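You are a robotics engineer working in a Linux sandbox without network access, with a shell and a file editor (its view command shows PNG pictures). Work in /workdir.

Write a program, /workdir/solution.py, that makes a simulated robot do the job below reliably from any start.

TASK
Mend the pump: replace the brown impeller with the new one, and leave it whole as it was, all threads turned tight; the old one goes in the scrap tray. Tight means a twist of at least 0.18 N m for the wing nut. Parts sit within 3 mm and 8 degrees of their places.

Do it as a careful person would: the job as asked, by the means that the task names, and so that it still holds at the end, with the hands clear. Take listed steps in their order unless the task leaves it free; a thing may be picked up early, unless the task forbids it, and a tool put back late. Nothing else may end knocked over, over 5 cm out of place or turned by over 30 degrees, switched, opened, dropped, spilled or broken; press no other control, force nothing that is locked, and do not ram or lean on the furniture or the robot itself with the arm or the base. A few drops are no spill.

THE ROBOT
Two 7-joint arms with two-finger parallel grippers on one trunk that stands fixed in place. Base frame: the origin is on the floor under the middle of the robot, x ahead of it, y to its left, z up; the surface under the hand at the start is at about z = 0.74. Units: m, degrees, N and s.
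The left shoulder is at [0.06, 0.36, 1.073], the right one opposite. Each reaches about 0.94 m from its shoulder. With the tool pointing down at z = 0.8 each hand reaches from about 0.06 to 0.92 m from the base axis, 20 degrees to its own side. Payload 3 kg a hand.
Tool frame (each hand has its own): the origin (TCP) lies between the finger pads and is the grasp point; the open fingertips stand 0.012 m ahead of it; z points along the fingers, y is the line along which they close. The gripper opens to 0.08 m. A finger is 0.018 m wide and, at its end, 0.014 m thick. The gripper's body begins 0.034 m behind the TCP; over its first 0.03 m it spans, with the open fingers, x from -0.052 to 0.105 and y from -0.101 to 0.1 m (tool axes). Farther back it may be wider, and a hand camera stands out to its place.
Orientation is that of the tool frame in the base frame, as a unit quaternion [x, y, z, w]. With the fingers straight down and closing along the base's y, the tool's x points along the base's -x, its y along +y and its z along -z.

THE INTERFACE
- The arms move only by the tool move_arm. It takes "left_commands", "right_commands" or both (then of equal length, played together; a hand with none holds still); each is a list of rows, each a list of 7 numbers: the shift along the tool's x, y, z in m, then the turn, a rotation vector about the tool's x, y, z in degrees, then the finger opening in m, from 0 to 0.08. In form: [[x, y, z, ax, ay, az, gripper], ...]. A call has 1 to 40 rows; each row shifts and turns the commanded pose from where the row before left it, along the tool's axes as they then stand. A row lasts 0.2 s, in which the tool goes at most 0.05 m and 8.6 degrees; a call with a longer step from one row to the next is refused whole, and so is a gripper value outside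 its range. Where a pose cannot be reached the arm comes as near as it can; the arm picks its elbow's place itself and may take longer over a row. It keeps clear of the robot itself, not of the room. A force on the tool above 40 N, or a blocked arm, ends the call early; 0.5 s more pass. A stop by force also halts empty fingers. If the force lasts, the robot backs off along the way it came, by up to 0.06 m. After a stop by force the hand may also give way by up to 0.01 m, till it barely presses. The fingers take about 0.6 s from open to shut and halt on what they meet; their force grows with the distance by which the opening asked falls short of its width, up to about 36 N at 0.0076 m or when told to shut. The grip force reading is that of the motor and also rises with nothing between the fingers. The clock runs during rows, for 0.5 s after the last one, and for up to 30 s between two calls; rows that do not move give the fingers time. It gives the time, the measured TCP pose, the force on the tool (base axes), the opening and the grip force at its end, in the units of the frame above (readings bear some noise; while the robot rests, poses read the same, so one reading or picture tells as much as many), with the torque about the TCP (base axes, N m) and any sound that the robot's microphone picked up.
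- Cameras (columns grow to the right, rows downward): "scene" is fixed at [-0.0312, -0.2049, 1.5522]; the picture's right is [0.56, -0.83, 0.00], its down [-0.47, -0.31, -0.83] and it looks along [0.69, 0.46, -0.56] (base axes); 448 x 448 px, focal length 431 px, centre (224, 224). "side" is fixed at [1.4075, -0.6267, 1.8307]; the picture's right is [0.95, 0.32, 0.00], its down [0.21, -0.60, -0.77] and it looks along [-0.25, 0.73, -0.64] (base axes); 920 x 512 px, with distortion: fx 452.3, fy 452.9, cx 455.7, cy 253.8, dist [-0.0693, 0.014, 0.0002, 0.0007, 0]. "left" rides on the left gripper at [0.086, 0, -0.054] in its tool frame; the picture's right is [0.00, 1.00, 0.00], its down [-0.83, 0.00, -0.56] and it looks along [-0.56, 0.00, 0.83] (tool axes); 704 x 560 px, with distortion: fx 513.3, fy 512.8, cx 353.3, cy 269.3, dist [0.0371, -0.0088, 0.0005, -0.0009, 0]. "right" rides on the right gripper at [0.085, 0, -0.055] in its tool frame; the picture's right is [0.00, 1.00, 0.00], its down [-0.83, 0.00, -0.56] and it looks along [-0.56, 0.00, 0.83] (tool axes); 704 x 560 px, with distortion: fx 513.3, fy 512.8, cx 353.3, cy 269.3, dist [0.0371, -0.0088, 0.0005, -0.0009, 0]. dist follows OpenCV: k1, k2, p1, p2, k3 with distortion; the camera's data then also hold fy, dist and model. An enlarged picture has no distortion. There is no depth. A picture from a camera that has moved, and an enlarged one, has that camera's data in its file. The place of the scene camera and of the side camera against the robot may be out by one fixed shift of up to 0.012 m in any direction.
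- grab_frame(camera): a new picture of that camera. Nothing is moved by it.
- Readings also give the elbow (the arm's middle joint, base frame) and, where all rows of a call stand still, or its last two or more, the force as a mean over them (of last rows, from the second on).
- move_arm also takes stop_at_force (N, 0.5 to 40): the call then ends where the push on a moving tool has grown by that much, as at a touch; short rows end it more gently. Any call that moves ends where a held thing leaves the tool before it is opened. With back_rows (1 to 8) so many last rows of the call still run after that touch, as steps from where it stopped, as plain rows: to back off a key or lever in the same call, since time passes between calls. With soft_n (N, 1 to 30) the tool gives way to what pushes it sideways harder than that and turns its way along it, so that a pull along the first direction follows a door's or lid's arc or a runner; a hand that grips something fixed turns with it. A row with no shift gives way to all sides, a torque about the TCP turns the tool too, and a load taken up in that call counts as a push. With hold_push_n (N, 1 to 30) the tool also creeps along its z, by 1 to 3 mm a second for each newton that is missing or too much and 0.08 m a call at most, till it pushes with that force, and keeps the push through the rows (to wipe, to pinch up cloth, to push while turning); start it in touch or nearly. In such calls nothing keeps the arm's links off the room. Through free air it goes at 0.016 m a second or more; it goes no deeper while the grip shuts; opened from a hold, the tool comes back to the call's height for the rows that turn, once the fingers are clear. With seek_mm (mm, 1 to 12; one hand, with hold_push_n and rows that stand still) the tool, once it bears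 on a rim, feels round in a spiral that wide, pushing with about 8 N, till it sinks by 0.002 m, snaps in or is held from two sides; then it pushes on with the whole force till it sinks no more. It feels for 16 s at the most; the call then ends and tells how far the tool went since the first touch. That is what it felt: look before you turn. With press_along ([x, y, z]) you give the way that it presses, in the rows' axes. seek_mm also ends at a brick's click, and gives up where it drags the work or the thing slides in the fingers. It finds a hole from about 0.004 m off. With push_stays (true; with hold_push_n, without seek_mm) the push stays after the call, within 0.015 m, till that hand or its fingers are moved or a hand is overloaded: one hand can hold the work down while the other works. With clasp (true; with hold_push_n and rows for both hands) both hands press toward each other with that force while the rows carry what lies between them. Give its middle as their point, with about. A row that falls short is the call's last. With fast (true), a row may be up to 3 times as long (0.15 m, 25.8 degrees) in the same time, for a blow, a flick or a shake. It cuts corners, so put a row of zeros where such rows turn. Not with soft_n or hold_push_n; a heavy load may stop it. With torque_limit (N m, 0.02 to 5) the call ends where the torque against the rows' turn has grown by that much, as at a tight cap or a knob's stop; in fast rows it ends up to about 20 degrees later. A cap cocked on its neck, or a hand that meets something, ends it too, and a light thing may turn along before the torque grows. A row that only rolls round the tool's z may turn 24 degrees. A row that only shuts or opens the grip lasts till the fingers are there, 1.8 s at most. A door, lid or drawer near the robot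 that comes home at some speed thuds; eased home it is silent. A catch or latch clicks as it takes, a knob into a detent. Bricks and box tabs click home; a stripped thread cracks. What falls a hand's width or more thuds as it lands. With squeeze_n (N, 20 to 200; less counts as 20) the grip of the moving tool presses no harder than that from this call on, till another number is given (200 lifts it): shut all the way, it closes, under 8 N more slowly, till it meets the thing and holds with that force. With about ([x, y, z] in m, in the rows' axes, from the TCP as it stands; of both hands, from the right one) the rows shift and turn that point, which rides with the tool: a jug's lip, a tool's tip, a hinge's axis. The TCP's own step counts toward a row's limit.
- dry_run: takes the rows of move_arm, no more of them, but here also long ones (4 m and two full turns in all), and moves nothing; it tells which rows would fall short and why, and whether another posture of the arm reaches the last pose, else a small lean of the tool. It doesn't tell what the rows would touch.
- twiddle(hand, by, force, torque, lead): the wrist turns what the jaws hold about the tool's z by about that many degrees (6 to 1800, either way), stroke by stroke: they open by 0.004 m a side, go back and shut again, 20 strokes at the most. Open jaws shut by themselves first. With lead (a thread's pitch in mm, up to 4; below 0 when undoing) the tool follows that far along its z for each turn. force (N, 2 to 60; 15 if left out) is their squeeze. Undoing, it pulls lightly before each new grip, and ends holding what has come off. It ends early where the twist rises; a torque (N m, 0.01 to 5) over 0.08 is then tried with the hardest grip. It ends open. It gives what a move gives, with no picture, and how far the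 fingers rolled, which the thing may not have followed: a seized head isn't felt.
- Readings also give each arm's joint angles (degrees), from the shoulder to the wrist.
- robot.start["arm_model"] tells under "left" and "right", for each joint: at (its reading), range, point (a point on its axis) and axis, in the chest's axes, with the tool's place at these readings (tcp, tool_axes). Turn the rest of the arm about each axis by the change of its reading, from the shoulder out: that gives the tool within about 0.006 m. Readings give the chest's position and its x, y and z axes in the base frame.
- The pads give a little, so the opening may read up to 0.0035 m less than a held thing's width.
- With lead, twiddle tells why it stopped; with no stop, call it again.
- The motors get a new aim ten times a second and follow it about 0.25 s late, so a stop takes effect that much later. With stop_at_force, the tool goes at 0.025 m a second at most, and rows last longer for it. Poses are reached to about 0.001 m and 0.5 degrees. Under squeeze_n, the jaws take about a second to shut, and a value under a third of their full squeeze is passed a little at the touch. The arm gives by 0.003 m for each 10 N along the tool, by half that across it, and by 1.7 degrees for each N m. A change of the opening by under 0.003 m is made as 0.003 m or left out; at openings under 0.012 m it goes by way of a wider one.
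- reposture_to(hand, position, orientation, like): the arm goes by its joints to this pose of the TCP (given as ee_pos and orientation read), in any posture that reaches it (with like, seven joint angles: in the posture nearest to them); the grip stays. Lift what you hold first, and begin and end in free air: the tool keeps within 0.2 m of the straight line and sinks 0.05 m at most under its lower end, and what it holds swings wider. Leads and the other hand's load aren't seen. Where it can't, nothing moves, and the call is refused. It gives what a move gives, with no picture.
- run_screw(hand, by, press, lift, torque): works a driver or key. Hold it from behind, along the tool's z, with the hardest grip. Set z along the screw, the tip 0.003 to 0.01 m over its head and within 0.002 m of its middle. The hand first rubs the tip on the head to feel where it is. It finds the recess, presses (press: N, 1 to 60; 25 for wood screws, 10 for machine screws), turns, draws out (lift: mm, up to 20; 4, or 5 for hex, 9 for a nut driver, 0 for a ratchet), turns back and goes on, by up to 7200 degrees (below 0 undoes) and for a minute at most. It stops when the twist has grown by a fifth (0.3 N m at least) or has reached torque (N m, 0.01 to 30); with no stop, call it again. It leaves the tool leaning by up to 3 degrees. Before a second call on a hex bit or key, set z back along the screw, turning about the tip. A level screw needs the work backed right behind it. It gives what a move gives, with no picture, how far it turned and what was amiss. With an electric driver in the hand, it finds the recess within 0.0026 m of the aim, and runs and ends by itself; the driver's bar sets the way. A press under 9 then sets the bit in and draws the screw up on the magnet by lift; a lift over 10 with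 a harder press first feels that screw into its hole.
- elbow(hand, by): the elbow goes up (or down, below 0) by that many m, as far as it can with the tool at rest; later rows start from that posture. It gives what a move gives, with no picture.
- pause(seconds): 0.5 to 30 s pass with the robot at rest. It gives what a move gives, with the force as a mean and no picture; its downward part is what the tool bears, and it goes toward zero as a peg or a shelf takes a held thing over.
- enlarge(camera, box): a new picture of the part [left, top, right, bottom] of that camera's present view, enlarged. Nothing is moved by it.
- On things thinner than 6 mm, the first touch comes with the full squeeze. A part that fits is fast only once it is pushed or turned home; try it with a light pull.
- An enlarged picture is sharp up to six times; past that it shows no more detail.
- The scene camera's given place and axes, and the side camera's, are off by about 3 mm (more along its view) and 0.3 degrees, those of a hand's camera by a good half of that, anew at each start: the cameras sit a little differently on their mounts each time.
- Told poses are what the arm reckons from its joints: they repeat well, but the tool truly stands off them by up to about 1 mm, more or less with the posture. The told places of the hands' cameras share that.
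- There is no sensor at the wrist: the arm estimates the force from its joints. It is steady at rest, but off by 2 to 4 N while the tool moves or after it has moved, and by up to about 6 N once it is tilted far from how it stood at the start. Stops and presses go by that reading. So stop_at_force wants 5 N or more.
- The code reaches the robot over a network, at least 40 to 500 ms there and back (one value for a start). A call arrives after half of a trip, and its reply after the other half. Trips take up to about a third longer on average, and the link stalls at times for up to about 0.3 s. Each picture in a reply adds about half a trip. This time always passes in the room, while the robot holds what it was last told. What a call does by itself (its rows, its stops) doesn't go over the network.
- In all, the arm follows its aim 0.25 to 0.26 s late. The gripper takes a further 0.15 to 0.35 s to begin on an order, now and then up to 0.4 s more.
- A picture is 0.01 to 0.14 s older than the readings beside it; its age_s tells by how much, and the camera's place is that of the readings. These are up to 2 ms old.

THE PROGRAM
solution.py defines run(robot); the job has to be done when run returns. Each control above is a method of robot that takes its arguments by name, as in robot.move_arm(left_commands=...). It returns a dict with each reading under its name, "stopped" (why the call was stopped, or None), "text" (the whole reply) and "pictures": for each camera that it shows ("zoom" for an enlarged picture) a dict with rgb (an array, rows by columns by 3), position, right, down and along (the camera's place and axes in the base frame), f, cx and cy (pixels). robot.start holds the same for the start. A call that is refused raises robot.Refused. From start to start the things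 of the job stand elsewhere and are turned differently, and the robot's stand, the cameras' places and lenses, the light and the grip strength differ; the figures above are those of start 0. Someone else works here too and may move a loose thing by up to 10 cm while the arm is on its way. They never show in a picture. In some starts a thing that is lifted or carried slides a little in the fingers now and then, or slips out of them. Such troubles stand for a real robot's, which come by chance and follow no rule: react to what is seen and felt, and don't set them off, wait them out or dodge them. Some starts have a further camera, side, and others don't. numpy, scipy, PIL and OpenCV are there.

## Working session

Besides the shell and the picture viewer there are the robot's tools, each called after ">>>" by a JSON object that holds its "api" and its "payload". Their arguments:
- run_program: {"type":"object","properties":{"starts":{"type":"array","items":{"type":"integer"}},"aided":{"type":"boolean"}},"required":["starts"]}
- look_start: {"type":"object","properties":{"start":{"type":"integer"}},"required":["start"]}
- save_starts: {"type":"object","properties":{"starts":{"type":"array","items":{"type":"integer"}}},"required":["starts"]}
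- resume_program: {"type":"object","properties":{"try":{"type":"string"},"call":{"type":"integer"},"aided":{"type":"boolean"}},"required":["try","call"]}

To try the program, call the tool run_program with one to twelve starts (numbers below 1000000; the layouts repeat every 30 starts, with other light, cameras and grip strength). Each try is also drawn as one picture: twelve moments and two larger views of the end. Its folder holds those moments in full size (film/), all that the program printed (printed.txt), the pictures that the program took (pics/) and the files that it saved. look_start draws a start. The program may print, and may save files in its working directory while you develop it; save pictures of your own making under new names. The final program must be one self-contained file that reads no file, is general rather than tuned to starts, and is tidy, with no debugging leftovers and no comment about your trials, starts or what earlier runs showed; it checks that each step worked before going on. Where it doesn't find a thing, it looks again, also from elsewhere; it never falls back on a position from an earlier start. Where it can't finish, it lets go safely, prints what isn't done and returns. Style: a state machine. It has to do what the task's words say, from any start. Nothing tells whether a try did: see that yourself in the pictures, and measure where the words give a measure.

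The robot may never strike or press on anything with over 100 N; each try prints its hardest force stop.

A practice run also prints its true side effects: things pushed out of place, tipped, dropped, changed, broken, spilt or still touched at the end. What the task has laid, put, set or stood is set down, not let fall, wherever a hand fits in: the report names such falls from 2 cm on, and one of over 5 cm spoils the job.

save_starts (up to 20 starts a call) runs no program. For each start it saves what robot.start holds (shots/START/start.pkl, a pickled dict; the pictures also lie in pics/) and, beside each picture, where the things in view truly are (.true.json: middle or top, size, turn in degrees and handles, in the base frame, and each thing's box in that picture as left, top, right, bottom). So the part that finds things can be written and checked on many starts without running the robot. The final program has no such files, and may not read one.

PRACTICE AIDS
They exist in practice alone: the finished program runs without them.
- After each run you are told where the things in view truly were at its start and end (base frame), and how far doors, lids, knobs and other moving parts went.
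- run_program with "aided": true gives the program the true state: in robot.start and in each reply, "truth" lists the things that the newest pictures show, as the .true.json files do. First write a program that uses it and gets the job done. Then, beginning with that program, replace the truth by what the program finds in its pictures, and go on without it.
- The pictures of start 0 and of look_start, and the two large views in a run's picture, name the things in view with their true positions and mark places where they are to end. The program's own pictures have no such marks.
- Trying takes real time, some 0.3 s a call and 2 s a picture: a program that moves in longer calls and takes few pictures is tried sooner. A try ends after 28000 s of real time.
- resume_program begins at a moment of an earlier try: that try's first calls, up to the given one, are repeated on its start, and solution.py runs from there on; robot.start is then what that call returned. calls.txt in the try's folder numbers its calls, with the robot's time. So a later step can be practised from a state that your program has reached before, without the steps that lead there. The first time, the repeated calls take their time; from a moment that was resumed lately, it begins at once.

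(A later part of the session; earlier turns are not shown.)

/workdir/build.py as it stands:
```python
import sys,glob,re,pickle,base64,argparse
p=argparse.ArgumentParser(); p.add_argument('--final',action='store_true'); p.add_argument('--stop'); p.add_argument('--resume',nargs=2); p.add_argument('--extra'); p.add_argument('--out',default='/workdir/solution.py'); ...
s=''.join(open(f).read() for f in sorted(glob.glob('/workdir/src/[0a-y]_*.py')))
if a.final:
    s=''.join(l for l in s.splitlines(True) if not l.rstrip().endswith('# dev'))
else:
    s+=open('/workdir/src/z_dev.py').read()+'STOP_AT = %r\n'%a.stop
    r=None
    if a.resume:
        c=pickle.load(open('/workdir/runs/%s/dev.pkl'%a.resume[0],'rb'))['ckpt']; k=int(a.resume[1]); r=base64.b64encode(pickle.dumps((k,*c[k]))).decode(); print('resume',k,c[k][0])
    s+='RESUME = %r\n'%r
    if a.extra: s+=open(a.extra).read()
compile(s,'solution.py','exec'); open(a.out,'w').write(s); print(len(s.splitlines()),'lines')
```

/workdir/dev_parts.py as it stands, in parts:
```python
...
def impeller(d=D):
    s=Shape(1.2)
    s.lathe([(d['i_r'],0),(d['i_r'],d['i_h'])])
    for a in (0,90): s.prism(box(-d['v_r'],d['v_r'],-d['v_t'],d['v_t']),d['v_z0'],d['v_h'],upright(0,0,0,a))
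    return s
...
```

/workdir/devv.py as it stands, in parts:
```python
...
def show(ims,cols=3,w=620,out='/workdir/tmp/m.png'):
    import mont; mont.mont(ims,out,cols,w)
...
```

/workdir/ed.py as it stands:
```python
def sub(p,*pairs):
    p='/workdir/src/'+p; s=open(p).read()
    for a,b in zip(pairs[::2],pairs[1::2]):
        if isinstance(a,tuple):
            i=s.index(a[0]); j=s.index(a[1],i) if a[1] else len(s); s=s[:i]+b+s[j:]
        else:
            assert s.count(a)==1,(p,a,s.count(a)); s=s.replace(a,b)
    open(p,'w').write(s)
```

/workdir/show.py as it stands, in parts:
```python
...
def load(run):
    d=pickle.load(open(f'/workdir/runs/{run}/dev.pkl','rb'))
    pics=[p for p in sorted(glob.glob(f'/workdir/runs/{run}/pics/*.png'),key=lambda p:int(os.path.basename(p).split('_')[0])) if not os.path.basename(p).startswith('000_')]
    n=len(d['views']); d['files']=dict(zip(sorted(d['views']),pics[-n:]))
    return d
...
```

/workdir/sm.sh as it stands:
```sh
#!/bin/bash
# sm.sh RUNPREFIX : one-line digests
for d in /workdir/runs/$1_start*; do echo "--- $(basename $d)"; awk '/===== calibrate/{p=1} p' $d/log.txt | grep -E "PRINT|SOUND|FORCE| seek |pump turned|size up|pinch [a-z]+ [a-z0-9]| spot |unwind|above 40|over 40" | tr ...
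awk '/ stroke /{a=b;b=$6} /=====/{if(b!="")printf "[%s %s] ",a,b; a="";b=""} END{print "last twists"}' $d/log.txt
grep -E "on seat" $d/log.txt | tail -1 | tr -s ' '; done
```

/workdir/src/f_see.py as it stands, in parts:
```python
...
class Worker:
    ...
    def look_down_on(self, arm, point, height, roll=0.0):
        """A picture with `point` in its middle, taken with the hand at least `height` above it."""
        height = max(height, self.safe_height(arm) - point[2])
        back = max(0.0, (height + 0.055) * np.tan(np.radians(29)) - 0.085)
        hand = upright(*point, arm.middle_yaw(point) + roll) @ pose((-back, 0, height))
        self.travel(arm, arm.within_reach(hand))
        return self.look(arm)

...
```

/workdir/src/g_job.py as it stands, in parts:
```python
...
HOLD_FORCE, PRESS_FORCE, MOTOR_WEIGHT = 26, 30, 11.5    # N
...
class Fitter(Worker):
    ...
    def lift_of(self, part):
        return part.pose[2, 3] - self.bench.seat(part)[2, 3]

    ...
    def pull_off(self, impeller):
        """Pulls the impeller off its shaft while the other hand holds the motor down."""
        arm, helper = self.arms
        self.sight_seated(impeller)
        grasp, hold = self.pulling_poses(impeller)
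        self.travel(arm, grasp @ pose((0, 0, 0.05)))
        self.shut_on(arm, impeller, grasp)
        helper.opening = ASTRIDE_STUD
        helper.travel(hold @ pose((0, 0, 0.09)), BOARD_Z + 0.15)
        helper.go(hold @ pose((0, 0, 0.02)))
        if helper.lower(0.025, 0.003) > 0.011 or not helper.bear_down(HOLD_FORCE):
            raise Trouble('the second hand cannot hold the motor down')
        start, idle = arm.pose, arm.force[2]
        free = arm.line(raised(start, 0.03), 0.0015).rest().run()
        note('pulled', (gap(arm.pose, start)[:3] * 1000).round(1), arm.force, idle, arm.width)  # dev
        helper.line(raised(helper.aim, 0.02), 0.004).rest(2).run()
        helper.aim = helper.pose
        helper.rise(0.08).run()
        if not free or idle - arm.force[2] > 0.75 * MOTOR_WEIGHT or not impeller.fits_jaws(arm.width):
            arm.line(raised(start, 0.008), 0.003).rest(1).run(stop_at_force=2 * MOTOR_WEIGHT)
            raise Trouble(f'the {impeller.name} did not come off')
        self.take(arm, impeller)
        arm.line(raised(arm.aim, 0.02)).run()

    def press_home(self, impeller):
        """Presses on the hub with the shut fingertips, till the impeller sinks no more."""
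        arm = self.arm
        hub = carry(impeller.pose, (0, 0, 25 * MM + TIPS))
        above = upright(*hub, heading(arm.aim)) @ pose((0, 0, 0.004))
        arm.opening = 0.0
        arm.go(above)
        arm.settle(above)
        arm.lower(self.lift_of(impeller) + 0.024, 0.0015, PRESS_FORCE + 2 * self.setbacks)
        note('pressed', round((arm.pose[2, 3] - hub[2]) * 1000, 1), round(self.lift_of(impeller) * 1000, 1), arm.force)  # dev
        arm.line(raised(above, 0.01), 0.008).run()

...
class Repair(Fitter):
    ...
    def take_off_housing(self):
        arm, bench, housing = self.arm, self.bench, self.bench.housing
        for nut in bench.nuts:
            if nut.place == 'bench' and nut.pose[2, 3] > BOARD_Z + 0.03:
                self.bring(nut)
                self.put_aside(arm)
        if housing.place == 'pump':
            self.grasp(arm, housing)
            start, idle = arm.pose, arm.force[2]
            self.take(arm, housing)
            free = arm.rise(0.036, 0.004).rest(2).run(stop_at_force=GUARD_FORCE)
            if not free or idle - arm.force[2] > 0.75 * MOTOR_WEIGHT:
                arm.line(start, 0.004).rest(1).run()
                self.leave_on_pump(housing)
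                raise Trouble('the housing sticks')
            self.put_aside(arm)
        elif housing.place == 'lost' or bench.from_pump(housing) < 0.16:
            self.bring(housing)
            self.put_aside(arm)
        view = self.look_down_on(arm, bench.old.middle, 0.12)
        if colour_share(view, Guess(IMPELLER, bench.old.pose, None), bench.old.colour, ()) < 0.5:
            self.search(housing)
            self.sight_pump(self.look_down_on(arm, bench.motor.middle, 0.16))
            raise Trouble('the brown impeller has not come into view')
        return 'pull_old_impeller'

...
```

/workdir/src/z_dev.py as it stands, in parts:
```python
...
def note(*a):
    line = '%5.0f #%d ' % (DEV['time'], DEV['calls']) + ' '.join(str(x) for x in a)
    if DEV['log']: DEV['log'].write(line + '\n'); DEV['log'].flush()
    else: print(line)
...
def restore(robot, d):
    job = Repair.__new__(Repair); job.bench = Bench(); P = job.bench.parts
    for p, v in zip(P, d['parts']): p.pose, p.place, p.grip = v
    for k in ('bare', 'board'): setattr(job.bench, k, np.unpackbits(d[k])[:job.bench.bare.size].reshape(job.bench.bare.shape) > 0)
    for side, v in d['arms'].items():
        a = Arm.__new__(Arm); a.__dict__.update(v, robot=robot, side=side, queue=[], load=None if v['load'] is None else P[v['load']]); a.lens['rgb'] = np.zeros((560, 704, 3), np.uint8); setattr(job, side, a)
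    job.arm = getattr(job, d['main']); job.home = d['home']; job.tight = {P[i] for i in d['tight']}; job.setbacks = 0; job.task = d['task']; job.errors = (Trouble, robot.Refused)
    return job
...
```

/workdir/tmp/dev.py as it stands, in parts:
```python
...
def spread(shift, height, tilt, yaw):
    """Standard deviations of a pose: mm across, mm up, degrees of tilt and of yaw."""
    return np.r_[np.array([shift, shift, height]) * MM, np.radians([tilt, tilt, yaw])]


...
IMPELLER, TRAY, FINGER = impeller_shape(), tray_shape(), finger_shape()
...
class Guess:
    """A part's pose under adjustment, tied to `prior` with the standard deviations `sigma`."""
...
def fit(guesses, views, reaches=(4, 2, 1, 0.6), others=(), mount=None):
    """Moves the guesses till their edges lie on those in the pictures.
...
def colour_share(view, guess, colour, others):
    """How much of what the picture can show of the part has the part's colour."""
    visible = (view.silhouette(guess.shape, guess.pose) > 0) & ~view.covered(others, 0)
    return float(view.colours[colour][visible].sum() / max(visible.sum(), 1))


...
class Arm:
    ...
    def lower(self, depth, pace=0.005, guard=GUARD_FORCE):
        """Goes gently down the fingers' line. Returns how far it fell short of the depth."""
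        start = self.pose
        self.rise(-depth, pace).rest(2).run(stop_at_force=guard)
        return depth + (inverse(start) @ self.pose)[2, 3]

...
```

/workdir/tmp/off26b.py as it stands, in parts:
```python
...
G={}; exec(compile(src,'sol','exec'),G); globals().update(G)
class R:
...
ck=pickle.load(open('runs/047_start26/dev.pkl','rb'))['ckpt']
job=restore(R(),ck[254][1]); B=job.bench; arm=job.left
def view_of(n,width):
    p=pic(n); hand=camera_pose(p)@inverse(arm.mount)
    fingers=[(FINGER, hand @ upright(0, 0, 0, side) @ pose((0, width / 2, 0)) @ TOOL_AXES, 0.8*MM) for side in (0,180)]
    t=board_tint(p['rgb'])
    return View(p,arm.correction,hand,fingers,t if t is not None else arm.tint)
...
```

```bash
cd /workdir && cp tmp/final_044.py solution.py; d=$(ls -d runs/0*_start26 | tail -1); echo $d; head -60 $d/log.txt | cut -c1-170
```

```text
runs/048_start26
    0 #254 time: 480.6
left_ee_pos: [0.682, 0.1179, 0.8921]
left_orientation: [-0.287, 0.958, 0.0, -0.001]
left_contact_force: [0.2, -0.6, 2.0]
left_mean force: [0.13, -0.6, 2.09]
left_wrist_torque: [0.04, -0.03, -0.13]
left_width: 0.0
left_grasp_force: 28.8
left_joint angles: [61.6, 44.6, -48.3, 97.4, 39.1, 5
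    0 #254 ===== recover
  482 #255 elbow left [61.6, 44.6, -48.3, 97.4, 39.1, 56.4, 32.0] [28.5, 32.9, -8.1, 99.3, 5.9, 48.3, 51.1] [ 0.2 -0.1  0. ]
  485 #257 spot housing (686.7 121.6 819.0) y-58.8 t0.1 s0.79 o0.99 n286 v1
  499 #263 spot housing (686.7 121.2 818.9) y-58.7 t0.1 s0.77 o0.99 n285 v4
  499 #263 spot housing (686.7 122.0 819.2) y-58.8 t0.0 s0.82 o0.99 n298 v4
  499 #263 spot housing (687.5 121.3 818.6) y-58.8 t0.2 s0.73 o0.98 n272 v4
  499 #263 size up housing (687.0 121.4 818.1) y-58.8 t0.1 s0.72 o0.00 n804 v4
  499 #263 ===== take_off_housing
  517 #265 refit housing (686.7 121.6 819.0) y-58.7 t0.1 s0.83 o0.98 n292 v5
  519 #267 refit housing (686.8 121.7 819.0) y-58.7 t0.1 s0.82 o0.97 n564 v6
  519 #267 refit housing (686.9 121.8 819.0) y-58.7 t0.1 s0.85 o0.98 n287 v6
  522 #269 settle [-0.  -0.3  0.1] [-0.  -0.1  0.1]
  526 #271 grasp housing 0.0281 [ 0.6 -1.4  0. ]
  528 #273 load housing (0.6 0.1 -53.7) y-29.2 t0.1 s0.83 o0.00 n231 v7
  528 #273   grip moved [ 0.36  0.09 -0.08] [-0.1  0.   0.7]
  531 #275 load housing (0.6 0.1 -53.7) y-29.2 t0.1 s0.83 o0.00 n231 v8
  531 #275   grip moved [ 0.05  0.02 -0.02] [ 0. -0.  0.]
  535 #277 set down housing short -0.0 [ 0.  -1.4 -0.6] 0.0281 (740.0 300.0 750.0) y-49.3 t0.0
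  541 #280 ===== pull_old_impeller
  543 #282 pump (682.8 117.7 750.1) y-56.9 t0.1 s0.85 o0.00 n345 v10
  543 #283 seated brown impeller (682.8 117.9 804.0) y-56.7 t0.3 s0.91 o0.00 n157 v11
  543 #283   on seat (-0.1 0.1 0.1) y0.1 t0.3
  552 #288 settle [-0.2  0.4 -0.1] [-0.1 -0.1 -0. ]
  556 #290 grasp brown impeller 0.0149 [ 1.3  0.9 -1.9]
  564 #293 FORCE stops so far: 1, the hardest at 40 N move_arm {'stop_at_force': 12}
  564 #293 stop right stopped in row 9 (right hand): the force on the tool passed its limit at 40 N (the readings are from after the [-1.9 -1.3  2.3] (684.9 63.9 817.3) y
  574 #295 pulled [ 0.  -1.9 30.3] [ 0.7  1.3 -3. ] -1.9 0.0149
  578 #298 ===== scrap_old_impeller
  578 #299 load brown impeller (-13.8 0.2 -25.5) y32.1 t30.0 s0.88 o0.00 n123 v12
  578 #299   grip moved [ 1.07  0.23 -0.4 ] [-0.   0.1 -0. ]
  587 #301 short left [-0.0004  0.0022 -0.0002  0.0006 -0.0027 -0.0005] (766.8 -130.1 833.0) y-19.7 t30.0 [47.1, 68.5, -19.4, 57.9, 13.5, 27.4, 14.1] []
  588 #303 tray share 0.97
  594 #305 set down brown impeller short 0.3 [3.1 0.3 3.1] 0.0149 (767.6 -130.2 754.0) y12.4 t0.0
  606 #309 refit scrap tray (774.7 -135.9 751.5) y91.2 t1.0 s0.67 o0.97 n85 v14
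  606 #309 refit brown impeller (769.1 -130.5 754.5) y12.6 t0.4 s0.79 o0.99 n143 v14
  606 #309 ===== fit_new_impeller
  612 #311 elbow left [25.1, -55.2, -38.1, 154.1, -31.5, 76.5, 9.1] [-1.9, -44.8, -16.1, 155.7, -12.2, 68.3, -8.9] [ 0.2 -0.2  0.3]
  617 #313 refit new impeller (717.1 -15.0 750.5) y63.7 t0.1 s0.89 o0.98 n158 v15
  619 #315 refit new impeller (716.9 -15.1 750.2) y63.7 t0.1 s0.89 o0.99 n315 v16
  619 #315 refit new impeller (716.9 -15.1 750.3) y63.6 t0.0 s0.93 o0.99 n162 v16
  625 #319 settle [0.5 0.4 0.2] [-0.2  0.1 -0.1]
  628 #321 grasp new impeller 0.0147 [0.1 0.2 1.1]
  630 #323 load new impeller (0.5 0.0 -26.5) y165.0 t0.2 s0.95 o0.00 n103 v17
  630 #323   grip moved [ 0.48  0.01 -0.17] [-0.1  0.3  0.2]
  634 #325 pump (682.8 117.8 750.0) y-56.8 t0.1 s0.84 o0.00 n398 v18
  636 #328 load new impeller (0.5 0.0 -26.5) y165.1 t0.3 s0.88 o0.00 n95 v20
  636 #328   grip moved [-0.06  0.    0.05] [-0.1 -0.2  0. ]
  636 #328 pump (682.8 117.7 750.2) y-56.8 t0.1 s0.88 o0.00 n377 v20
  642 #332 settle [-0.  -0.   0.1] [ 0.2  0.1 -0. ]
  644 #333 probe new impeller sunk 2.3 [-0.8  1.   4.7]
  646 #334 down new impeller short 2.5 [-2.7 -1.2 11. ]
```

```bash
cd /workdir && cat > tmp/chk.py <<'EOF'
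import sys; sys.argv=sys.argv[:1]
exec(open('/workdir/tmp/off26b.py').read().split("if __name__")[0])
G['note']=lambda *a:None
def test(v,B):
    g=Guess(IMPELLER,B.old.pose,spread(2,2,1,5)); fit([g],[v],(2,1,0.6),[]); return 's%.2f n%d'%(g.score,g.support)
for n in (296,301,305,307,309,311,284): print('covered',n,test(view_of(n,0.048),B))
exec(open('/workdir/tmp/studs_neg.py').read().split("if __name__")[0])
d=show.load('048_start26'); pl=d['ckpt'][280][1]; job=restore(R(),pl); print('open v9',test(view_of(d,9,job.left),job.bench))
for run in ('043_start16 043_start35 042_start14 042_start17 041_start10 041_start11 043_start43 043_start45 042_start18 042_start19 041_start12 039_start7').split():
    d=show.load(run); ck=d['ckpt']; c=min(c for c in ck if ck[c][0]=='pull_old_impeller'); job=restore(R(),ck[c][1])
    n=min(n for n,m in d['views'].items() if m['call']>c); print('open',run,n,test(view_of(d,n,job.left),job.bench), end=' | ')
    c=min(c for c in ck if ck[c][0]=='take_off_housing'); n=min(n for n,m in d['views'].items() if m['call']>c); print('covered',test(view_of(d,n,job.left),job.bench))
EOF
python3 tmp/chk.py
```

```text
    0 #0 pump (683.0 117.9 749.8) y-56.8 t0.2 s0.74 o0.00 n447 v0
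covered 296 s0.13 n24
covered 301 s0.08 n15
covered 305 s0.15 n27
covered 307 s0.16 n28
covered 309 s0.18 n33
covered 311 s0.27 n50
covered 284 s0.11 n19
open v9 s0.83 n145
open 043_start16 78 s0.79 n142 | covered s0.11 n18
open 043_start35 74 s0.81 n148 | covered s0.10 n16
open 042_start14 71 s0.84 n153 | covered s0.12 n21
open 042_start17 66 s0.82 n148 | covered s0.12 n21
open 041_start10 69 s0.84 n152 | covered s0.13 n23
open 041_start11 78 s0.85 n146 | covered s0.10 n17
open 043_start43 76 s0.84 n143 | covered s0.11 n18
open 043_start45 76 s0.85 n151 | covered s0.13 n22
open 042_start18 69 s0.83 n150 | covered s0.14 n25
open 042_start19 72 s0.78 n141 | covered s0.14 n24
open 041_start12 76 s0.84 n153 | covered s0.14 n23
open 039_start7 66 s0.84 n152 | covered s0.12 n21
```

```bash
cd /workdir && python3 - <<'EOF'
from ed import sub
sub('g_job.py',
'''        view = self.look_down_on(arm, bench.old.middle, 0.12)
        if colour_share(view, Guess(IMPELLER, bench.old.pose, None), bench.old.colour, ()) < 0.5:
''',
'''        impeller = Guess(IMPELLER, bench.old.pose, spread(3, 2, 1, 8))
        fit([impeller], [self.look_down_on(arm, bench.old.middle, 0.12)], (3, 2, 1, 0.6))
        note('impeller in view %.2f' % impeller.score)  # dev
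        if impeller.score < 0.5:
''',
'helper.lower(0.025, 0.003)', 'helper.lower(0.025, 0.0012)',
'arm.lower(self.lift_of(impeller) + 0.024, 0.0015, PRESS_FORCE', 'arm.lower(self.lift_of(impeller) + 0.024, 0.001, PRESS_FORCE')
EOF
grep -h "pressed" runs/04[1238]*/log.txt | cut -c1-90; grep -h "down new impeller\|probe new impeller\|seek new" runs/04[1238]*/log.txt | cut -c1-100 | head -50; python3 build.py
```

```text
  606 #331 pressed -8.4 8.9 [-1.   2.6  3.3]
  669 #344 pressed -8.1 8.0 [-1.  -0.2  3.4]
  628 #345 pressed -8.7 8.5 [-1.5 -0.1  3.4]
  623 #353 pressed -8.3 9.0 [0.5 1.3 3.5]
  737 #335 pressed -11.5 10.7 [-0.5  0.8  4. ]
  703 #379 pressed -9.7 9.6 [-0.6 -1.6  4.3]
  645 #329 pressed -8.7 9.2 [ 1.8 -1.   2.1]
  639 #342 pressed -9.6 9.8 [-0.9  1.2  2. ]
  595 #354 pressed -8.0 8.0 [ 0.7 -0.2  1.4]
  686 #358 pressed -7.8 8.0 [-2.9  1.7  4.4]
  652 #360 pressed -8.2 8.2 [0.1 1.5 4.5]
  642 #338 pressed -8.8 8.5 [-1.7 -1.6  2.9]
  662 #343 pressed -9.3 9.0 [-1.1  0.6  4.6]
  588 #321 probe new impeller sunk 2.5 [-1.   0.8  2.6]
  590 #322 down new impeller short 2.6 [-1.4  2.6  9.3]
  651 #334 probe new impeller sunk 2.1 [-1.9 -0.5  1.7]
  653 #335 down new impeller short 1.6 [-1.9 -1.1  6.9]
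  611 #335 probe new impeller sunk 2.6 [-0.9 -1.2  3.3]
  613 #336 down new impeller short 2.3 [-0.5 -0.1  8.1]
  606 #343 probe new impeller sunk 2.9 [1.6 0.2 1.1]
  608 #344 down new impeller short 2.1 [1.5 0.7 5.4]
  716 #325 probe new impeller sunk 2.8 [-0.7 -0.3  0. ]
  718 #326 down new impeller short 4.2 [-1.2 -0.6  7.8]
  647 #347 set down new impeller short 1.0 [1.2 1.  2.3] 0.0148 (710.0 0.0 750.0) y149.0 t0.0
  685 #369 probe new impeller sunk 2.3 [-0.7 -1.   4.7]
  687 #370 down new impeller short 3.0 [-2.  -0.6 11.3]
  629 #321 probe new impeller sunk 2.8 [0.2 0.2 4.2]
  631 #322 down new impeller short 2.5 [-2.6  1.7  9.9]
  623 #333 probe new impeller sunk 2.9 [-1.5  0.3  0.2]
  625 #334 down new impeller short 3.1 [-1.3  2.2  6.6]
  581 #345 probe new impeller sunk 2.6 [0.4 0.7 2.5]
  583 #346 down new impeller short 1.4 [-3.3  0.7  7.2]
  667 #348 probe new impeller sunk 2.5 [-1.3  0.1  3.6]
  669 #349 down new impeller short 1.6 [-3.6  1.1  9.7]
  635 #350 probe new impeller sunk 2.2 [2.8 1.5 3.3]
  637 #351 down new impeller short 1.9 [2.4 2.2 8.1]
  627 #330 probe new impeller sunk 2.0 [1.  0.3 3.9]
  629 #331 down new impeller short 2.5 [ 0.2 -1.1  9.4]
  644 #333 probe new impeller sunk 2.3 [-0.8  1.   4.7]
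  646 #334 down new impeller short 2.5 [-2.7 -1.2 11. ]
2398 lines
```

>>> {"api": "run_program", "payload": {"starts": [50,51,54,55,56,58], "aided": true}}

```text
start 50: the program ran to its end; ended at 1404 s after 836 calls; force stops 0; side effects: none; picture: runs/049_start50/film.png
truly, at the start (base frame, m): drain pump motor middle [0.691, 0.101, 0.784], turned -96.0 degrees; impeller middle [0.499, -0.019, 0.762], turned 84.0 degrees; pump housing middle [0.69, 0.101, 0.832], turned -96.0 degrees; wing nut middle [0.74, 0.095, 0.817], turned -96.0 degrees; wing nut middle [0.663, 0.15, 0.817], turned -96.0 degrees; wing nut middle [0.653, 0.059, 0.817], turned -96.0 degrees; scrap tray top [0.663, -0.269, 0.754], turned -91.0 degrees; scrap tray middle [0.663, -0.269, 0.761], turned -91.0 degrees; green parts board middle [0.626, 0.022, 0.745], turned -91.0 degrees; drain pump leaflet middle [0.913, 0.001, 0.873], turned -88.0 degrees
truly, at the end (base frame, m): drain pump motor middle [0.69, 0.101, 0.784], turned -96.0 degrees; impeller middle [0.687, 0.101, 0.816], turned 84.0 degrees; pump housing middle [0.689, 0.101, 0.832], turned -96.0 degrees; wing nut middle [0.74, 0.095, 0.817], turned -119.0 degrees; wing nut middle [0.663, 0.15, 0.817], turned 4.0 degrees; wing nut middle [0.653, 0.059, 0.817], turned 117.0 degrees; brown impeller middle [0.663, -0.262, 0.766], turned -59.0 degrees; scrap tray top [0.663, -0.269, 0.754], turned -91.0 degrees
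The twist on wing nut 1 is 0.33 N m.
The twist on wing nut 2 is 0.28 N m.
The twist on wing nut 3 is 0.31 N m.
The pump is mended.

start 51: the program ran to its end; ended at 1564 s after 857 calls; force stops 0; side effects: none; picture: runs/049_start51/film.png
truly, at the start (base frame, m): drain pump motor middle [0.582, 0.197, 0.784], turned -34.0 degrees; impeller middle [0.583, -0.004, 0.762], turned 162.0 degrees; pump housing middle [0.581, 0.197, 0.832], turned -34.0 degrees; wing nut middle [0.61, 0.239, 0.817], turned -34.0 degrees; wing nut middle [0.526, 0.196, 0.817], turned -34.0 degrees; wing nut middle [0.602, 0.145, 0.817], turned -34.0 degrees; scrap tray top [0.522, -0.105, 0.754], turned 0.0 degrees; scrap tray middle [0.522, -0.105, 0.761], turned 0.0 degrees; green parts board middle [0.588, 0.159, 0.745], turned -89.0 degrees
truly, at the end (base frame, m): drain pump motor middle [0.582, 0.197, 0.784], turned -35.0 degrees; impeller middle [0.58, 0.194, 0.816], turned -125.0 degrees; pump housing middle [0.582, 0.197, 0.832], turned -35.0 degrees; wing nut middle [0.61, 0.239, 0.817], turned -60.0 degrees; wing nut middle [0.526, 0.197, 0.817], turned -117.0 degrees; wing nut middle [0.601, 0.145, 0.817], turned 177.0 degrees; brown impeller middle [0.524, -0.105, 0.766], turned -103.0 degrees; scrap tray top [0.522, -0.105, 0.754], turned 0.0 degrees
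pull_old_impeller: the brown impeller did not come off
pull_old_impeller: the brown impeller is not seen on the pump
The twist on wing nut 1 is 0.32 N m.
The twist on wing nut 2 is 0.29 N m.
The twist on wing nut 3 is 0.32 N m.
The pump is mended.

start 54: the program ran to its end; ended at 1417 s after 858 calls; force stops 0; side effects: none; picture: runs/049_start54/film.png
truly, at the start (base frame, m): drain pump motor middle [0.569, 0.144, 0.784], turned -64.0 degrees; impeller middle [0.617, -0.164, 0.762], turned 12.0 degrees; pump housing middle [0.569, 0.143, 0.832], turned -64.0 degrees; wing nut middle [0.614, 0.165, 0.817], turned -64.0 degrees; wing nut middle [0.52, 0.171, 0.817], turned -64.0 degrees; wing nut middle [0.56, 0.088, 0.817], turned -64.0 degrees; scrap tray top [0.631, -0.263, 0.754], turned -91.0 degrees; green parts board middle [0.594, 0.027, 0.745], turned -91.0 degrees; scrap tray middle [0.631, -0.263, 0.761], turned -91.0 degrees; drain pump leaflet middle [0.881, 0.041, 0.873], turned -90.0 degrees
truly, at the end (base frame, m): drain pump motor middle [0.57, 0.143, 0.784], turned -64.0 degrees; impeller middle [0.567, 0.141, 0.816], turned 116.0 degrees; pump housing middle [0.57, 0.143, 0.832], turned -64.0 degrees; wing nut middle [0.615, 0.165, 0.817], turned 90.0 degrees; wing nut middle [0.521, 0.17, 0.817], turned -148.0 degrees; wing nut middle [0.561, 0.087, 0.817], turned 146.0 degrees; brown impeller middle [0.638, -0.268, 0.766], turned -1.0 degrees; scrap tray top [0.631, -0.263, 0.754], turned -91.0 degrees
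The twist on wing nut 1 is 0.34 N m.
The twist on wing nut 2 is 0.27 N m.
The twist on wing nut 3 is 0.29 N m.
The pump is mended.

start 55: the program ran to its end; ended at 1773 s after 990 calls; force stops 0; side effects: none; picture: runs/049_start55/film.png
truly, at the start (base frame, m): drain pump motor middle [0.578, 0.066, 0.784], turned -70.0 degrees; impeller middle [0.447, -0.098, 0.762], turned 23.0 degrees; pump housing middle [0.578, 0.066, 0.832], turned -70.0 degrees; wing nut middle [0.625, 0.083, 0.817], turned -70.0 degrees; wing nut middle [0.532, 0.098, 0.817], turned -70.0 degrees; wing nut middle [0.563, 0.012, 0.817], turned -70.0 degrees; scrap tray top [0.541, -0.197, 0.754], turned -86.0 degrees; scrap tray middle [0.541, -0.197, 0.761], turned -86.0 degrees; green parts board middle [0.588, 0.038, 0.745], turned -87.0 degrees; drain pump leaflet middle [0.874, 0.032, 0.873], turned -89.0 degrees
truly, at the end (base frame, m): drain pump motor middle [0.579, 0.066, 0.784], turned -71.0 degrees; impeller middle [0.575, 0.065, 0.816], turned 20.0 degrees; pump housing middle [0.579, 0.067, 0.832], turned -70.0 degrees; wing nut middle [0.626, 0.083, 0.817], turned 80.0 degrees; wing nut middle [0.533, 0.099, 0.817], turned 27.0 degrees; wing nut middle [0.563, 0.012, 0.817], turned -37.0 degrees; brown impeller middle [0.542, -0.195, 0.766], turned -62.0 degrees; scrap tray top [0.541, -0.196, 0.754], turned -86.0 degrees
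The twist on wing nut 1 is 0.48 N m.
The twist on wing nut 2 is 0.28 N m.
The twist on wing nut 3 is 0.28 N m.
The pump is mended.

start 56: the program ran to its end; ended at 1541 s after 870 calls; force stops 0; side effects: none; picture: runs/049_start56/film.png
truly, at the start (base frame, m): drain pump motor middle [0.685, 0.119, 0.784], turned -57.0 degrees; impeller middle [0.717, -0.016, 0.762], turned 64.0 degrees; pump housing middle [0.685, 0.118, 0.832], turned -57.0 degrees; wing nut middle [0.727, 0.146, 0.817], turned -57.0 degrees; wing nut middle [0.633, 0.14, 0.817], turned -57.0 degrees; wing nut middle [0.683, 0.063, 0.817], turned -57.0 degrees; scrap tray top [0.772, -0.136, 0.754], turned -89.0 degrees; scrap tray middle [0.772, -0.136, 0.761], turned -89.0 degrees; green parts board middle [0.727, 0.154, 0.745], turned -89.0 degrees
truly, at the end (base frame, m): drain pump motor middle [0.686, 0.118, 0.784], turned -57.0 degrees; impeller middle [0.682, 0.116, 0.817], turned 122.0 degrees; pump housing middle [0.686, 0.118, 0.832], turned -57.0 degrees; wing nut middle [0.727, 0.146, 0.817], turned -81.0 degrees; wing nut middle [0.633, 0.139, 0.817], turned 37.0 degrees; wing nut middle [0.683, 0.062, 0.817], turned -23.0 degrees; brown impeller middle [0.768, -0.131, 0.766], turned 12.0 degrees; scrap tray top [0.772, -0.136, 0.754], turned -89.0 degrees
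press_new_impeller: the new impeller is not home
press_new_impeller: the new impeller is not home
press_new_impeller: the new impeller is not home
The twist on wing nut 1 is 0.27 N m.
The twist on wing nut 2 is 0.34 N m.
The twist on wing nut 3 is 0.32 N m.
The pump is mended.

start 58: the program ran to its end; ended at 1608 s after 836 calls; force stops 0; side effects: none; picture: runs/049_start58/film.png
truly, at the start (base frame, m): drain pump motor middle [0.735, 0.186, 0.784], turned -49.0 degrees; impeller middle [0.586, -0.009, 0.762], turned 35.0 degrees; pump housing middle [0.735, 0.186, 0.832], turned -49.0 degrees; wing nut middle [0.773, 0.219, 0.817], turned -49.0 degrees; wing nut middle [0.68, 0.199, 0.817], turned -49.0 degrees; wing nut middle [0.741, 0.13, 0.817], turned -49.0 degrees; scrap tray top [0.731, -0.076, 0.754], turned -90.0 degrees; green parts board middle [0.69, 0.214, 0.745], turned -90.0 degrees; scrap tray middle [0.731, -0.076, 0.761], turned -90.0 degrees
truly, at the end (base frame, m): drain pump motor middle [0.735, 0.186, 0.784], turned -49.0 degrees; impeller middle [0.733, 0.183, 0.816], turned 131.0 degrees; pump housing middle [0.735, 0.185, 0.832], turned -49.0 degrees; wing nut middle [0.773, 0.219, 0.817], turned -75.0 degrees; wing nut middle [0.681, 0.199, 0.817], turned -133.0 degrees; wing nut middle [0.741, 0.13, 0.817], turned 168.0 degrees; brown impeller middle [0.731, -0.076, 0.766], turned -16.0 degrees; scrap tray top [0.731, -0.076, 0.754], turned -90.0 degrees
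The twist on wing nut 1 is 0.39 N m.
The twist on wing nut 2 is 0.31 N m.
The twist on wing nut 3 is 0.29 N m.
put_pump_back: the pump is not back in its place
The pump is mended.
```

```bash
cd /workdir && python3 build.py --final; ./sm.sh 049; grep -h "impeller in view\|pressed\|down new imp" runs/049*/log.txt | cut -c1-90
```

```text
2294 lines
--- 049_start50
 562 #315 spot brown impeller (661.9 -259.3 752.6) y30.8 t0.3 s0.75 o0.71 n137 v82
 870 #509 PRINT The twist on wing nut 1 is 0.33 N m.
 1106 #653 PRINT The twist on wing nut 2 is 0.28 N m.
 1362 #814 PRINT The twist on wing nut 3 is 0.31 N m.
 1404 #836 PRINT The pump is mended.
[0.33 0.36] [0.28 0.36] [0.31 0.34] last twists
 1364 #817 on seat (-0.0 -0.0 0.1) y33.5 t0.2
--- 049_start51
 553 #291 PRINT pull_old_impeller: the brown impeller did not come off
 564 #296 PRINT pull_old_impeller: the brown impeller is not seen on the pump
 976 #525 PRINT The twist on wing nut 1 is 0.32 N m.
 1250 #681 PRINT The twist on wing nut 2 is 0.29 N m.
 1530 #838 PRINT The twist on wing nut 3 is 0.32 N m.
 1564 #857 PRINT The pump is mended.
[0.32 0.33] [0.29 0.34] [0.36 0.32] last twists
 1532 #841 on seat (-0.1 0.0 -0.3) y31.4 t0.5
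--- 049_start54
 534 #306 spot scrap tray (631.8 -259.1 748.0) y-0.4 t0.1 s0.82 o0.89 n105 v77
 534 #306 spot brown impeller (638.3 -263.2 750.8) y-0.8 t0.1 s0.83 o0.89 n152 v77
 902 #545 PRINT The twist on wing nut 1 is 0.34 N m.
 1120 #675 PRINT The twist on wing nut 2 is 0.27 N m.
 1382 #836 PRINT The twist on wing nut 3 is 0.29 N m.
 1407 #853 spot brown impeller (638.2 -269.2 752.0) y-0.6 t0.2 s0.75 o0.87 n135 v180
 1417 #858 PRINT The pump is mended.
[0.34 0.38] [0.27 0.38] [0.29 0.37] last twists
 1384 #839 on seat (0.1 -0.1 0.1) y30.1 t0.4
--- 049_start55
 1049 #583 PRINT The twist on wing nut 1 is 0.48 N m.
 1371 #764 PRINT The twist on wing nut 2 is 0.28 N m.
 1737 #970 PRINT The twist on wing nut 3 is 0.28 N m.
 1773 #990 PRINT The pump is mended.
[0.50 0.48] [0.28 0.28] [0.28 0.30] last twists
 1739 #973 on seat (0.2 -0.1 -0.3) y33.6 t0.6
--- 049_start56
 600 #321 seek new impeller sunk 6.9 [ 4.9 1. -0.5] [-0.9 -0.1] None
 620 #335 PRINT press_new_impeller: the new impeller is not home
 636 #347 PRINT press_new_impeller: the new impeller is not home
 649 #356 PRINT press_new_impeller: the new impeller is not home
 962 #543 PRINT The twist on wing nut 1 is 0.27 N m.
 1210 #682 PRINT The twist on wing nut 2 is 0.34 N m.
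 1497 #849 PRINT The twist on wing nut 3 is 0.32 N m.
 1541 #870 PRINT The pump is mended.
[0.27 0.34] [0.52 0.34] [0.32 0.40] last twists
 1499 #852 on seat (0.1 -0.1 -0.1) y33.5 t0.3
--- 049_start58
 977 #500 PRINT The twist on wing nut 1 is 0.39 N m.
 1270 #658 PRINT The twist on wing nut 2 is 0.31 N m.
 1308 #681 seek wing nut 3 sunk 5.7 [ 1. -0.4 -0.5] [-1. 0.3] None
 1545 #804 PRINT The twist on wing nut 3 is 0.29 N m.
 1571 #819 spot motor (733.8 182.5 750.1) y-57.2 t0.3 s0.69 o0.64 n352 v173
 1571 #819 PRINT put_pump_back: the pump is not back in its place
 1607 #836 PRINT The pump is mended.
[0.43 0.39] [0.31 0.39] [0.35 0.29] last twists
 1547 #807 on seat (-0.1 0.1 0.4) y36.5 t0.5
  501 #287 impeller in view 0.80
  598 #340 down new impeller short 1.9 [-2.4  0.   7.8]
  614 #349 pressed -9.2 8.5 [-0.7  0.3  3.2]
  517 #275 impeller in view 0.80
  662 #351 down new impeller short 2.2 [-0.5  1.2  8.3]
  680 #360 pressed -8.7 8.8 [-1.2  0.8  2.3]
  472 #276 impeller in view 0.85
  570 #330 down new impeller short 2.2 [-0.4  0.3  7.1]
  586 #339 pressed -8.5 8.7 [-2.1 -1.2  3.2]
  538 #285 impeller in view 0.76
  634 #339 down new impeller short 2.3 [ 1.3 -0.3 11.2]
  654 #349 pressed -8.8 8.8 [-0.1  0.2  3.3]
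  490 #268 impeller in view 0.84
  602 #322 down new impeller short 2.0 [0.9 2.5 5.8]
  617 #331 pressed -3.1 8.3 [0.3 1.  2.7]
  634 #343 pressed 0.3 5.1 [1.6 1.4 2.4]
  647 #352 pressed -0.8 5.0 [-0.5  0.6  3.8]
  660 #361 pressed -4.2 4.3 [1.2 1.4 2.5]
  556 #273 impeller in view 0.85
  655 #324 down new impeller short 1.8 [-3.  -1.5  7.5]
  674 #333 pressed -8.3 8.2 [-0.5  0.9  4. ]
```

```bash
cd /workdir && rng(){ awk -F'#' -v a=$2 -v b=$3 '{split($2,x," "); if (x[1]>=a && x[1]<=b) print}' runs/$1/log.txt | tr -s ' ' | cut -c1-210; }; echo 56; rng 049_start56 316 366; echo 51; rng 049_start51 275 320; echo 58; rng 049_start58 804 836
```

```text
56
 586 #318 settle [ 0.5 0.1 -0.2] [-0.2 0.2 -0.2]
 588 #319 probe new impeller sunk 1.7 [2.1 1.4 2.2]
 599 #320 stop left stopped in row 3 (left hand): it sank and bears again, or is held from two sides; the commanded pose is now th [4.2 0.8 0.1] (680.5 116.9 838.7) y-41.8 t0.5
 600 #321 seek new impeller sunk 6.9 [ 4.9 1. -0.5] [-0.9 -0.1] None
 602 #322 down new impeller short 2.0 [0.9 2.5 5.8]
 604 #323 ===== press_new_impeller
 606 #325 pump (678.8 117.5 750.0) y-55.0 t0.0 s0.87 o0.00 n338 v80
 606 #326 seated new impeller (678.8 117.9 812.1) y-56.4 t1.6 s0.92 o0.00 n158 v81
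 606 #326 on seat (-0.3 0.3 8.3) y-1.4 t1.6
 612 #330 settle [ 0.3 0.6 -0.1] [ 0.1 -0.2 0.1]
 617 #331 stop left stopped in row 23 (left hand): the force on the tool changed by as much as was asked; the commanded pose now l [0.3 1. 2.7] (679.5 116.1 846.4) y-66.3 t0.2
 617 #331 pressed -3.1 8.3 [0.3 1. 2.7]
 620 #334 pump (679.0 117.2 750.1) y-55.1 t0.0 s0.86 o0.00 n347 v82
 620 #335 seated new impeller (678.7 117.5 809.0) y-56.2 t4.1 s0.94 o0.00 n161 v83
 620 #335 on seat (-0.4 0.0 5.2) y-1.2 t4.1
 620 #335 PRINT press_new_impeller: the new impeller is not home
 620 #335 ===== recover
 620 #335 ===== press_new_impeller
 623 #337 pump (679.0 117.6 749.9) y-55.0 t0.0 s0.84 o0.00 n380 v84
 623 #338 seated new impeller (678.7 117.6 808.8) y-56.3 t4.3 s0.91 o0.00 n167 v85
 623 #338 on seat (-0.2 -0.2 5.1) y-1.3 t4.3
 629 #342 settle [ 0.3 -0.4 0. ] [ 0.3 -0.3 0.3]
 634 #343 stop left stopped in row 21 (left hand): the force on the tool changed by as much as was asked; the commanded pose now l [1.6 1.4 2.4] (679.7 117.9 846.5) y-11.5 t0.6
 634 #343 pressed 0.3 5.1 [1.6 1.4 2.4]
 636 #346 pump (679.2 117.6 750.0) y-55.0 t0.1 s0.83 o0.00 n376 v86
 636 #347 seated new impeller (678.8 117.6 808.7) y-56.1 t4.1 s0.90 o0.00 n166 v87
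 636 #347 on seat (-0.2 -0.2 4.9) y-1.0 t4.1
 636 #347 PRINT press_new_impeller: the new impeller is not home
 636 #347 ===== recover
 636 #347 ===== press_new_impeller
 639 #349 pump (678.5 117.0 750.0) y-55.1 t0.3 s0.83 o0.00 n352 v88
 639 #350 seated new impeller (678.5 117.6 808.8) y-55.9 t3.8 s0.92 o0.00 n167 v89
 639 #350 on seat (-0.4 -0.0 5.0) y-0.8 t3.8
 642 #351 settle [-0.1 0.1 0.5] [ 0.1 -0.1 -0.2]
 647 #352 stop left stopped in row 22 (left hand): the force on the tool changed by as much as was asked; the commanded pose now l [-0.5 0.6 3.8] (679.2 116.9 845.4) y-121.1 t0.2
 647 #352 pressed -0.8 5.0 [-0.5 0.6 3.8]
 649 #355 pump (678.4 117.3 750.1) y-55.1 t0.3 s0.84 o0.00 n354 v90
 649 #356 seated new impeller (678.5 117.8 808.1) y-55.8 t3.2 s0.93 o0.00 n168 v91
 649 #356 on seat (-0.4 0.1 4.2) y-0.6 t3.1
 649 #356 PRINT press_new_impeller: the new impeller is not home
 649 #356 ===== recover
 649 #356 ===== press_new_impeller
 652 #358 pump (679.1 117.3 750.2) y-55.0 t0.0 s0.86 o0.00 n343 v92
 652 #359 seated new impeller (678.9 117.6 808.3) y-55.7 t3.2 s0.92 o0.00 n159 v93
 652 #359 on seat (-0.3 0.0 4.3) y-0.7 t3.2
 654 #360 settle [0.1 0.3 0. ] [ 0.1 -0.1 -0.1]
 660 #361 stop left stopped in row 26 (left hand): the force on the tool changed by as much as was asked; the commanded pose now l [1.2 1.4 2.5] (679.5 117.0 841.5) y-66.3 t0.1
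 660 #361 pressed -4.2 4.3 [1.2 1.4 2.5]
 663 #364 pump (679.1 117.3 750.2) y-55.0 t0.0 s0.87 o0.00 n345 v94
 663 #365 seated new impeller (679.1 117.5 804.6) y-55.6 t1.2 s0.90 o0.00 n156 v95
 663 #365 on seat (-0.2 0.1 0.6) y-0.6 t1.3
 663 #365 ===== fit_housing
51
 517 #275 impeller in view 0.80
 517 #275 ===== pull_old_impeller
 520 #277 pump (580.4 194.9 749.7) y-34.2 t0.1 s0.86 o0.00 n330 v70
 520 #278 seated brown impeller (580.4 194.7 803.4) y-34.1 t0.4 s0.90 o0.00 n161 v71
 520 #278 on seat (0.0 -0.1 -0.1) y0.1 t0.3
 526 #281 settle [-0.1 0.2 0.2] [-0. -0.2 0.2]
 530 #283 grasp brown impeller 0.0149 [0.3 0.6 0.3]
 548 #288 stop left stopped in row 13 (left hand): the held thing left the tool; the commanded pose is now the measured one [0.7 0.5 1.2] (581.3 195.3 854.3) y-81.4 t30.0
 548 #288 pulled [ 1.8 0.5 21.9] [0.7 0.5 1.2] 0.3 0.0
 553 #291 stop left stopped in row 5 (left hand): the force on the tool changed by as much as was asked; the commanded pose now li [-1.6 1. 3.7] (580.3 196.3 853.5) y-81.4 t30.2
 553 #291 PRINT pull_old_impeller: the brown impeller did not come off
 553 #291 ===== recover
 556 #292 ===== pull_old_impeller
 564 #295 pump (580.2 195.1 750.2) y-34.3 t0.1 s0.82 o0.00 n351 v72
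 564 #296 seated brown impeller (580.3 195.2 815.6) y-34.0 t2.0 s0.52 o0.00 n94 v73
 564 #296 on seat (-0.1 0.2 11.6) y0.2 t2.0
 564 #296 PRINT pull_old_impeller: the brown impeller is not seen on the pump
 564 #296 ===== recover
 568 #298 pump (580.0 194.7 749.5) y-34.2 t0.1 s0.78 o0.00 n366 v74
 568 #299 seated brown impeller (579.7 194.7 812.4) y-34.0 t9.5 s0.82 o0.00 n142 v75
 568 #299 on seat (-0.2 -0.3 9.1) y0.2 t9.4
 568 #299 ===== pull_old_impeller
 570 #301 pump (580.2 194.7 749.4) y-34.2 t0.1 s0.80 o0.00 n364 v76
 570 #302 seated brown impeller (580.0 194.7 812.3) y-34.0 t9.1 s0.79 o0.00 n136 v77
 570 #302 on seat (-0.1 -0.2 9.1) y0.2 t9.0
 579 #307 settle [0.2 0.3 0.9] [-0. 0.1 -0. ]
 583 #309 grasp brown impeller 0.0149 [ 0.8 -0.5 1.1]
 604 #314 pulled [-0.5 -0.8 31.3] [ 1. -0.3 -1.3] 1.1 0.0149
 608 #317 ===== scrap_old_impeller
 613 #318 short right [-0.0015 0.0012 0.0013 -0.004 0.002 -0.002 ] (360.0 -468.0 1080.2) y0.0 t0.0 [11.7, -48.1, -28.0, 154.9, -21.5, 70.9, -0.6] []
58
 1545 #804 twist [0.19, 0.54, 0.09, 0.06]
 1545 #804 stroke -5 twist 0.29 yaw -145.3
 1545 #804 PRINT The twist on wing nut 3 is 0.29 N m.
 1547 #806 pump (737.4 180.4 750.2) y-48.8 t0.3 s0.78 o0.00 n386 v170
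 1547 #807 seated wing nut 3 (746.0 127.3 807.4) y-12.4 t0.3 s0.94 o0.00 n148 v171
 1547 #807 on seat (-0.1 0.1 0.4) y36.5 t0.5
 1547 #807 ===== put_on_nuts
 1547 #807 ===== put_pump_back
 1552 #809 pump (737.3 180.4 750.2) y-48.8 t0.3 s0.74 o0.00 n343 v172
 1559 #813 settle [-0.2 -0. -0.5] [-0.1 -0.2 0.3]
 1562 #815 grasp housing 0.0285 [-2.1 0.8 -0.1]
 1571 #819 pump (733.6 182.1 750.5) y-52.0 t0.2 s0.40 o0.00 n189 v173
 1571 #819 spot motor (733.8 182.5 750.1) y-57.2 t0.3 s0.69 o0.64 n352 v173
 1571 #819 pump (733.8 182.5 750.1) y-57.2 t0.3 s0.73 o0.00 n343 v173
 1571 #819 PRINT put_pump_back: the pump is not back in its place
 1571 #819 ===== recover
 1571 #819 ===== put_pump_back
 1576 #821 pump (733.7 182.6 750.0) y-57.1 t0.3 s0.68 o0.00 n389 v174
 1582 #825 settle [ 0.1 -0.3 -0.4] [0. 0. 0.1]
 1586 #827 grasp housing 0.0294 [0.5 0.2 0.1]
 1595 #831 pump (733.3 182.8 749.7) y-48.8 t0.4 s0.68 o0.00 n385 v175
 1595 #831 ===== inspect
 1599 #833 refit scrap tray (731.6 -76.9 749.6) y0.4 t0.9 s0.77 o0.98 n89 v176
 1599 #833 refit brown impeller (732.0 -76.7 753.5) y-16.0 t0.2 s0.79 o0.97 n144 v176
 1603 #835 pump (733.2 182.0 749.6) y-48.9 t0.3 s0.68 o0.00 n378 v177
 1607 #836 PRINT The pump is mended.
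```

```bash
cd /workdir && ls && wc -l src/*.py && grep -n "PRESS_FORCE\|def press_home" -n src/*.py
```

```text
build.py
dev_parts.py
devv.py
ed.py
lg.sh
lib0.py
lib1.py
mont.py
ortho.py
pics
runs
shots
show.py
sm.sh
solution.py
src
src_bak_0955
src_bak_1800
start0
tmp
     7 src/0_head.py
   195 src/a_geom.py
    80 src/b_parts.py
   289 src/c_view.py
   263 src/d_arm.py
   235 src/e_bench.py
   568 src/f_see.py
   692 src/g_job.py
    67 src/z_dev.py
  2396 total
src/g_job.py:11:HOLD_FORCE, PRESS_FORCE, MOTOR_WEIGHT = 26, 30, 11.5    # N
src/g_job.py:245:    def press_home(self, impeller):
src/g_job.py:253:        arm.lower(self.lift_of(impeller) + 0.024, 0.001, PRESS_FORCE + 2 * self.setbacks)
```

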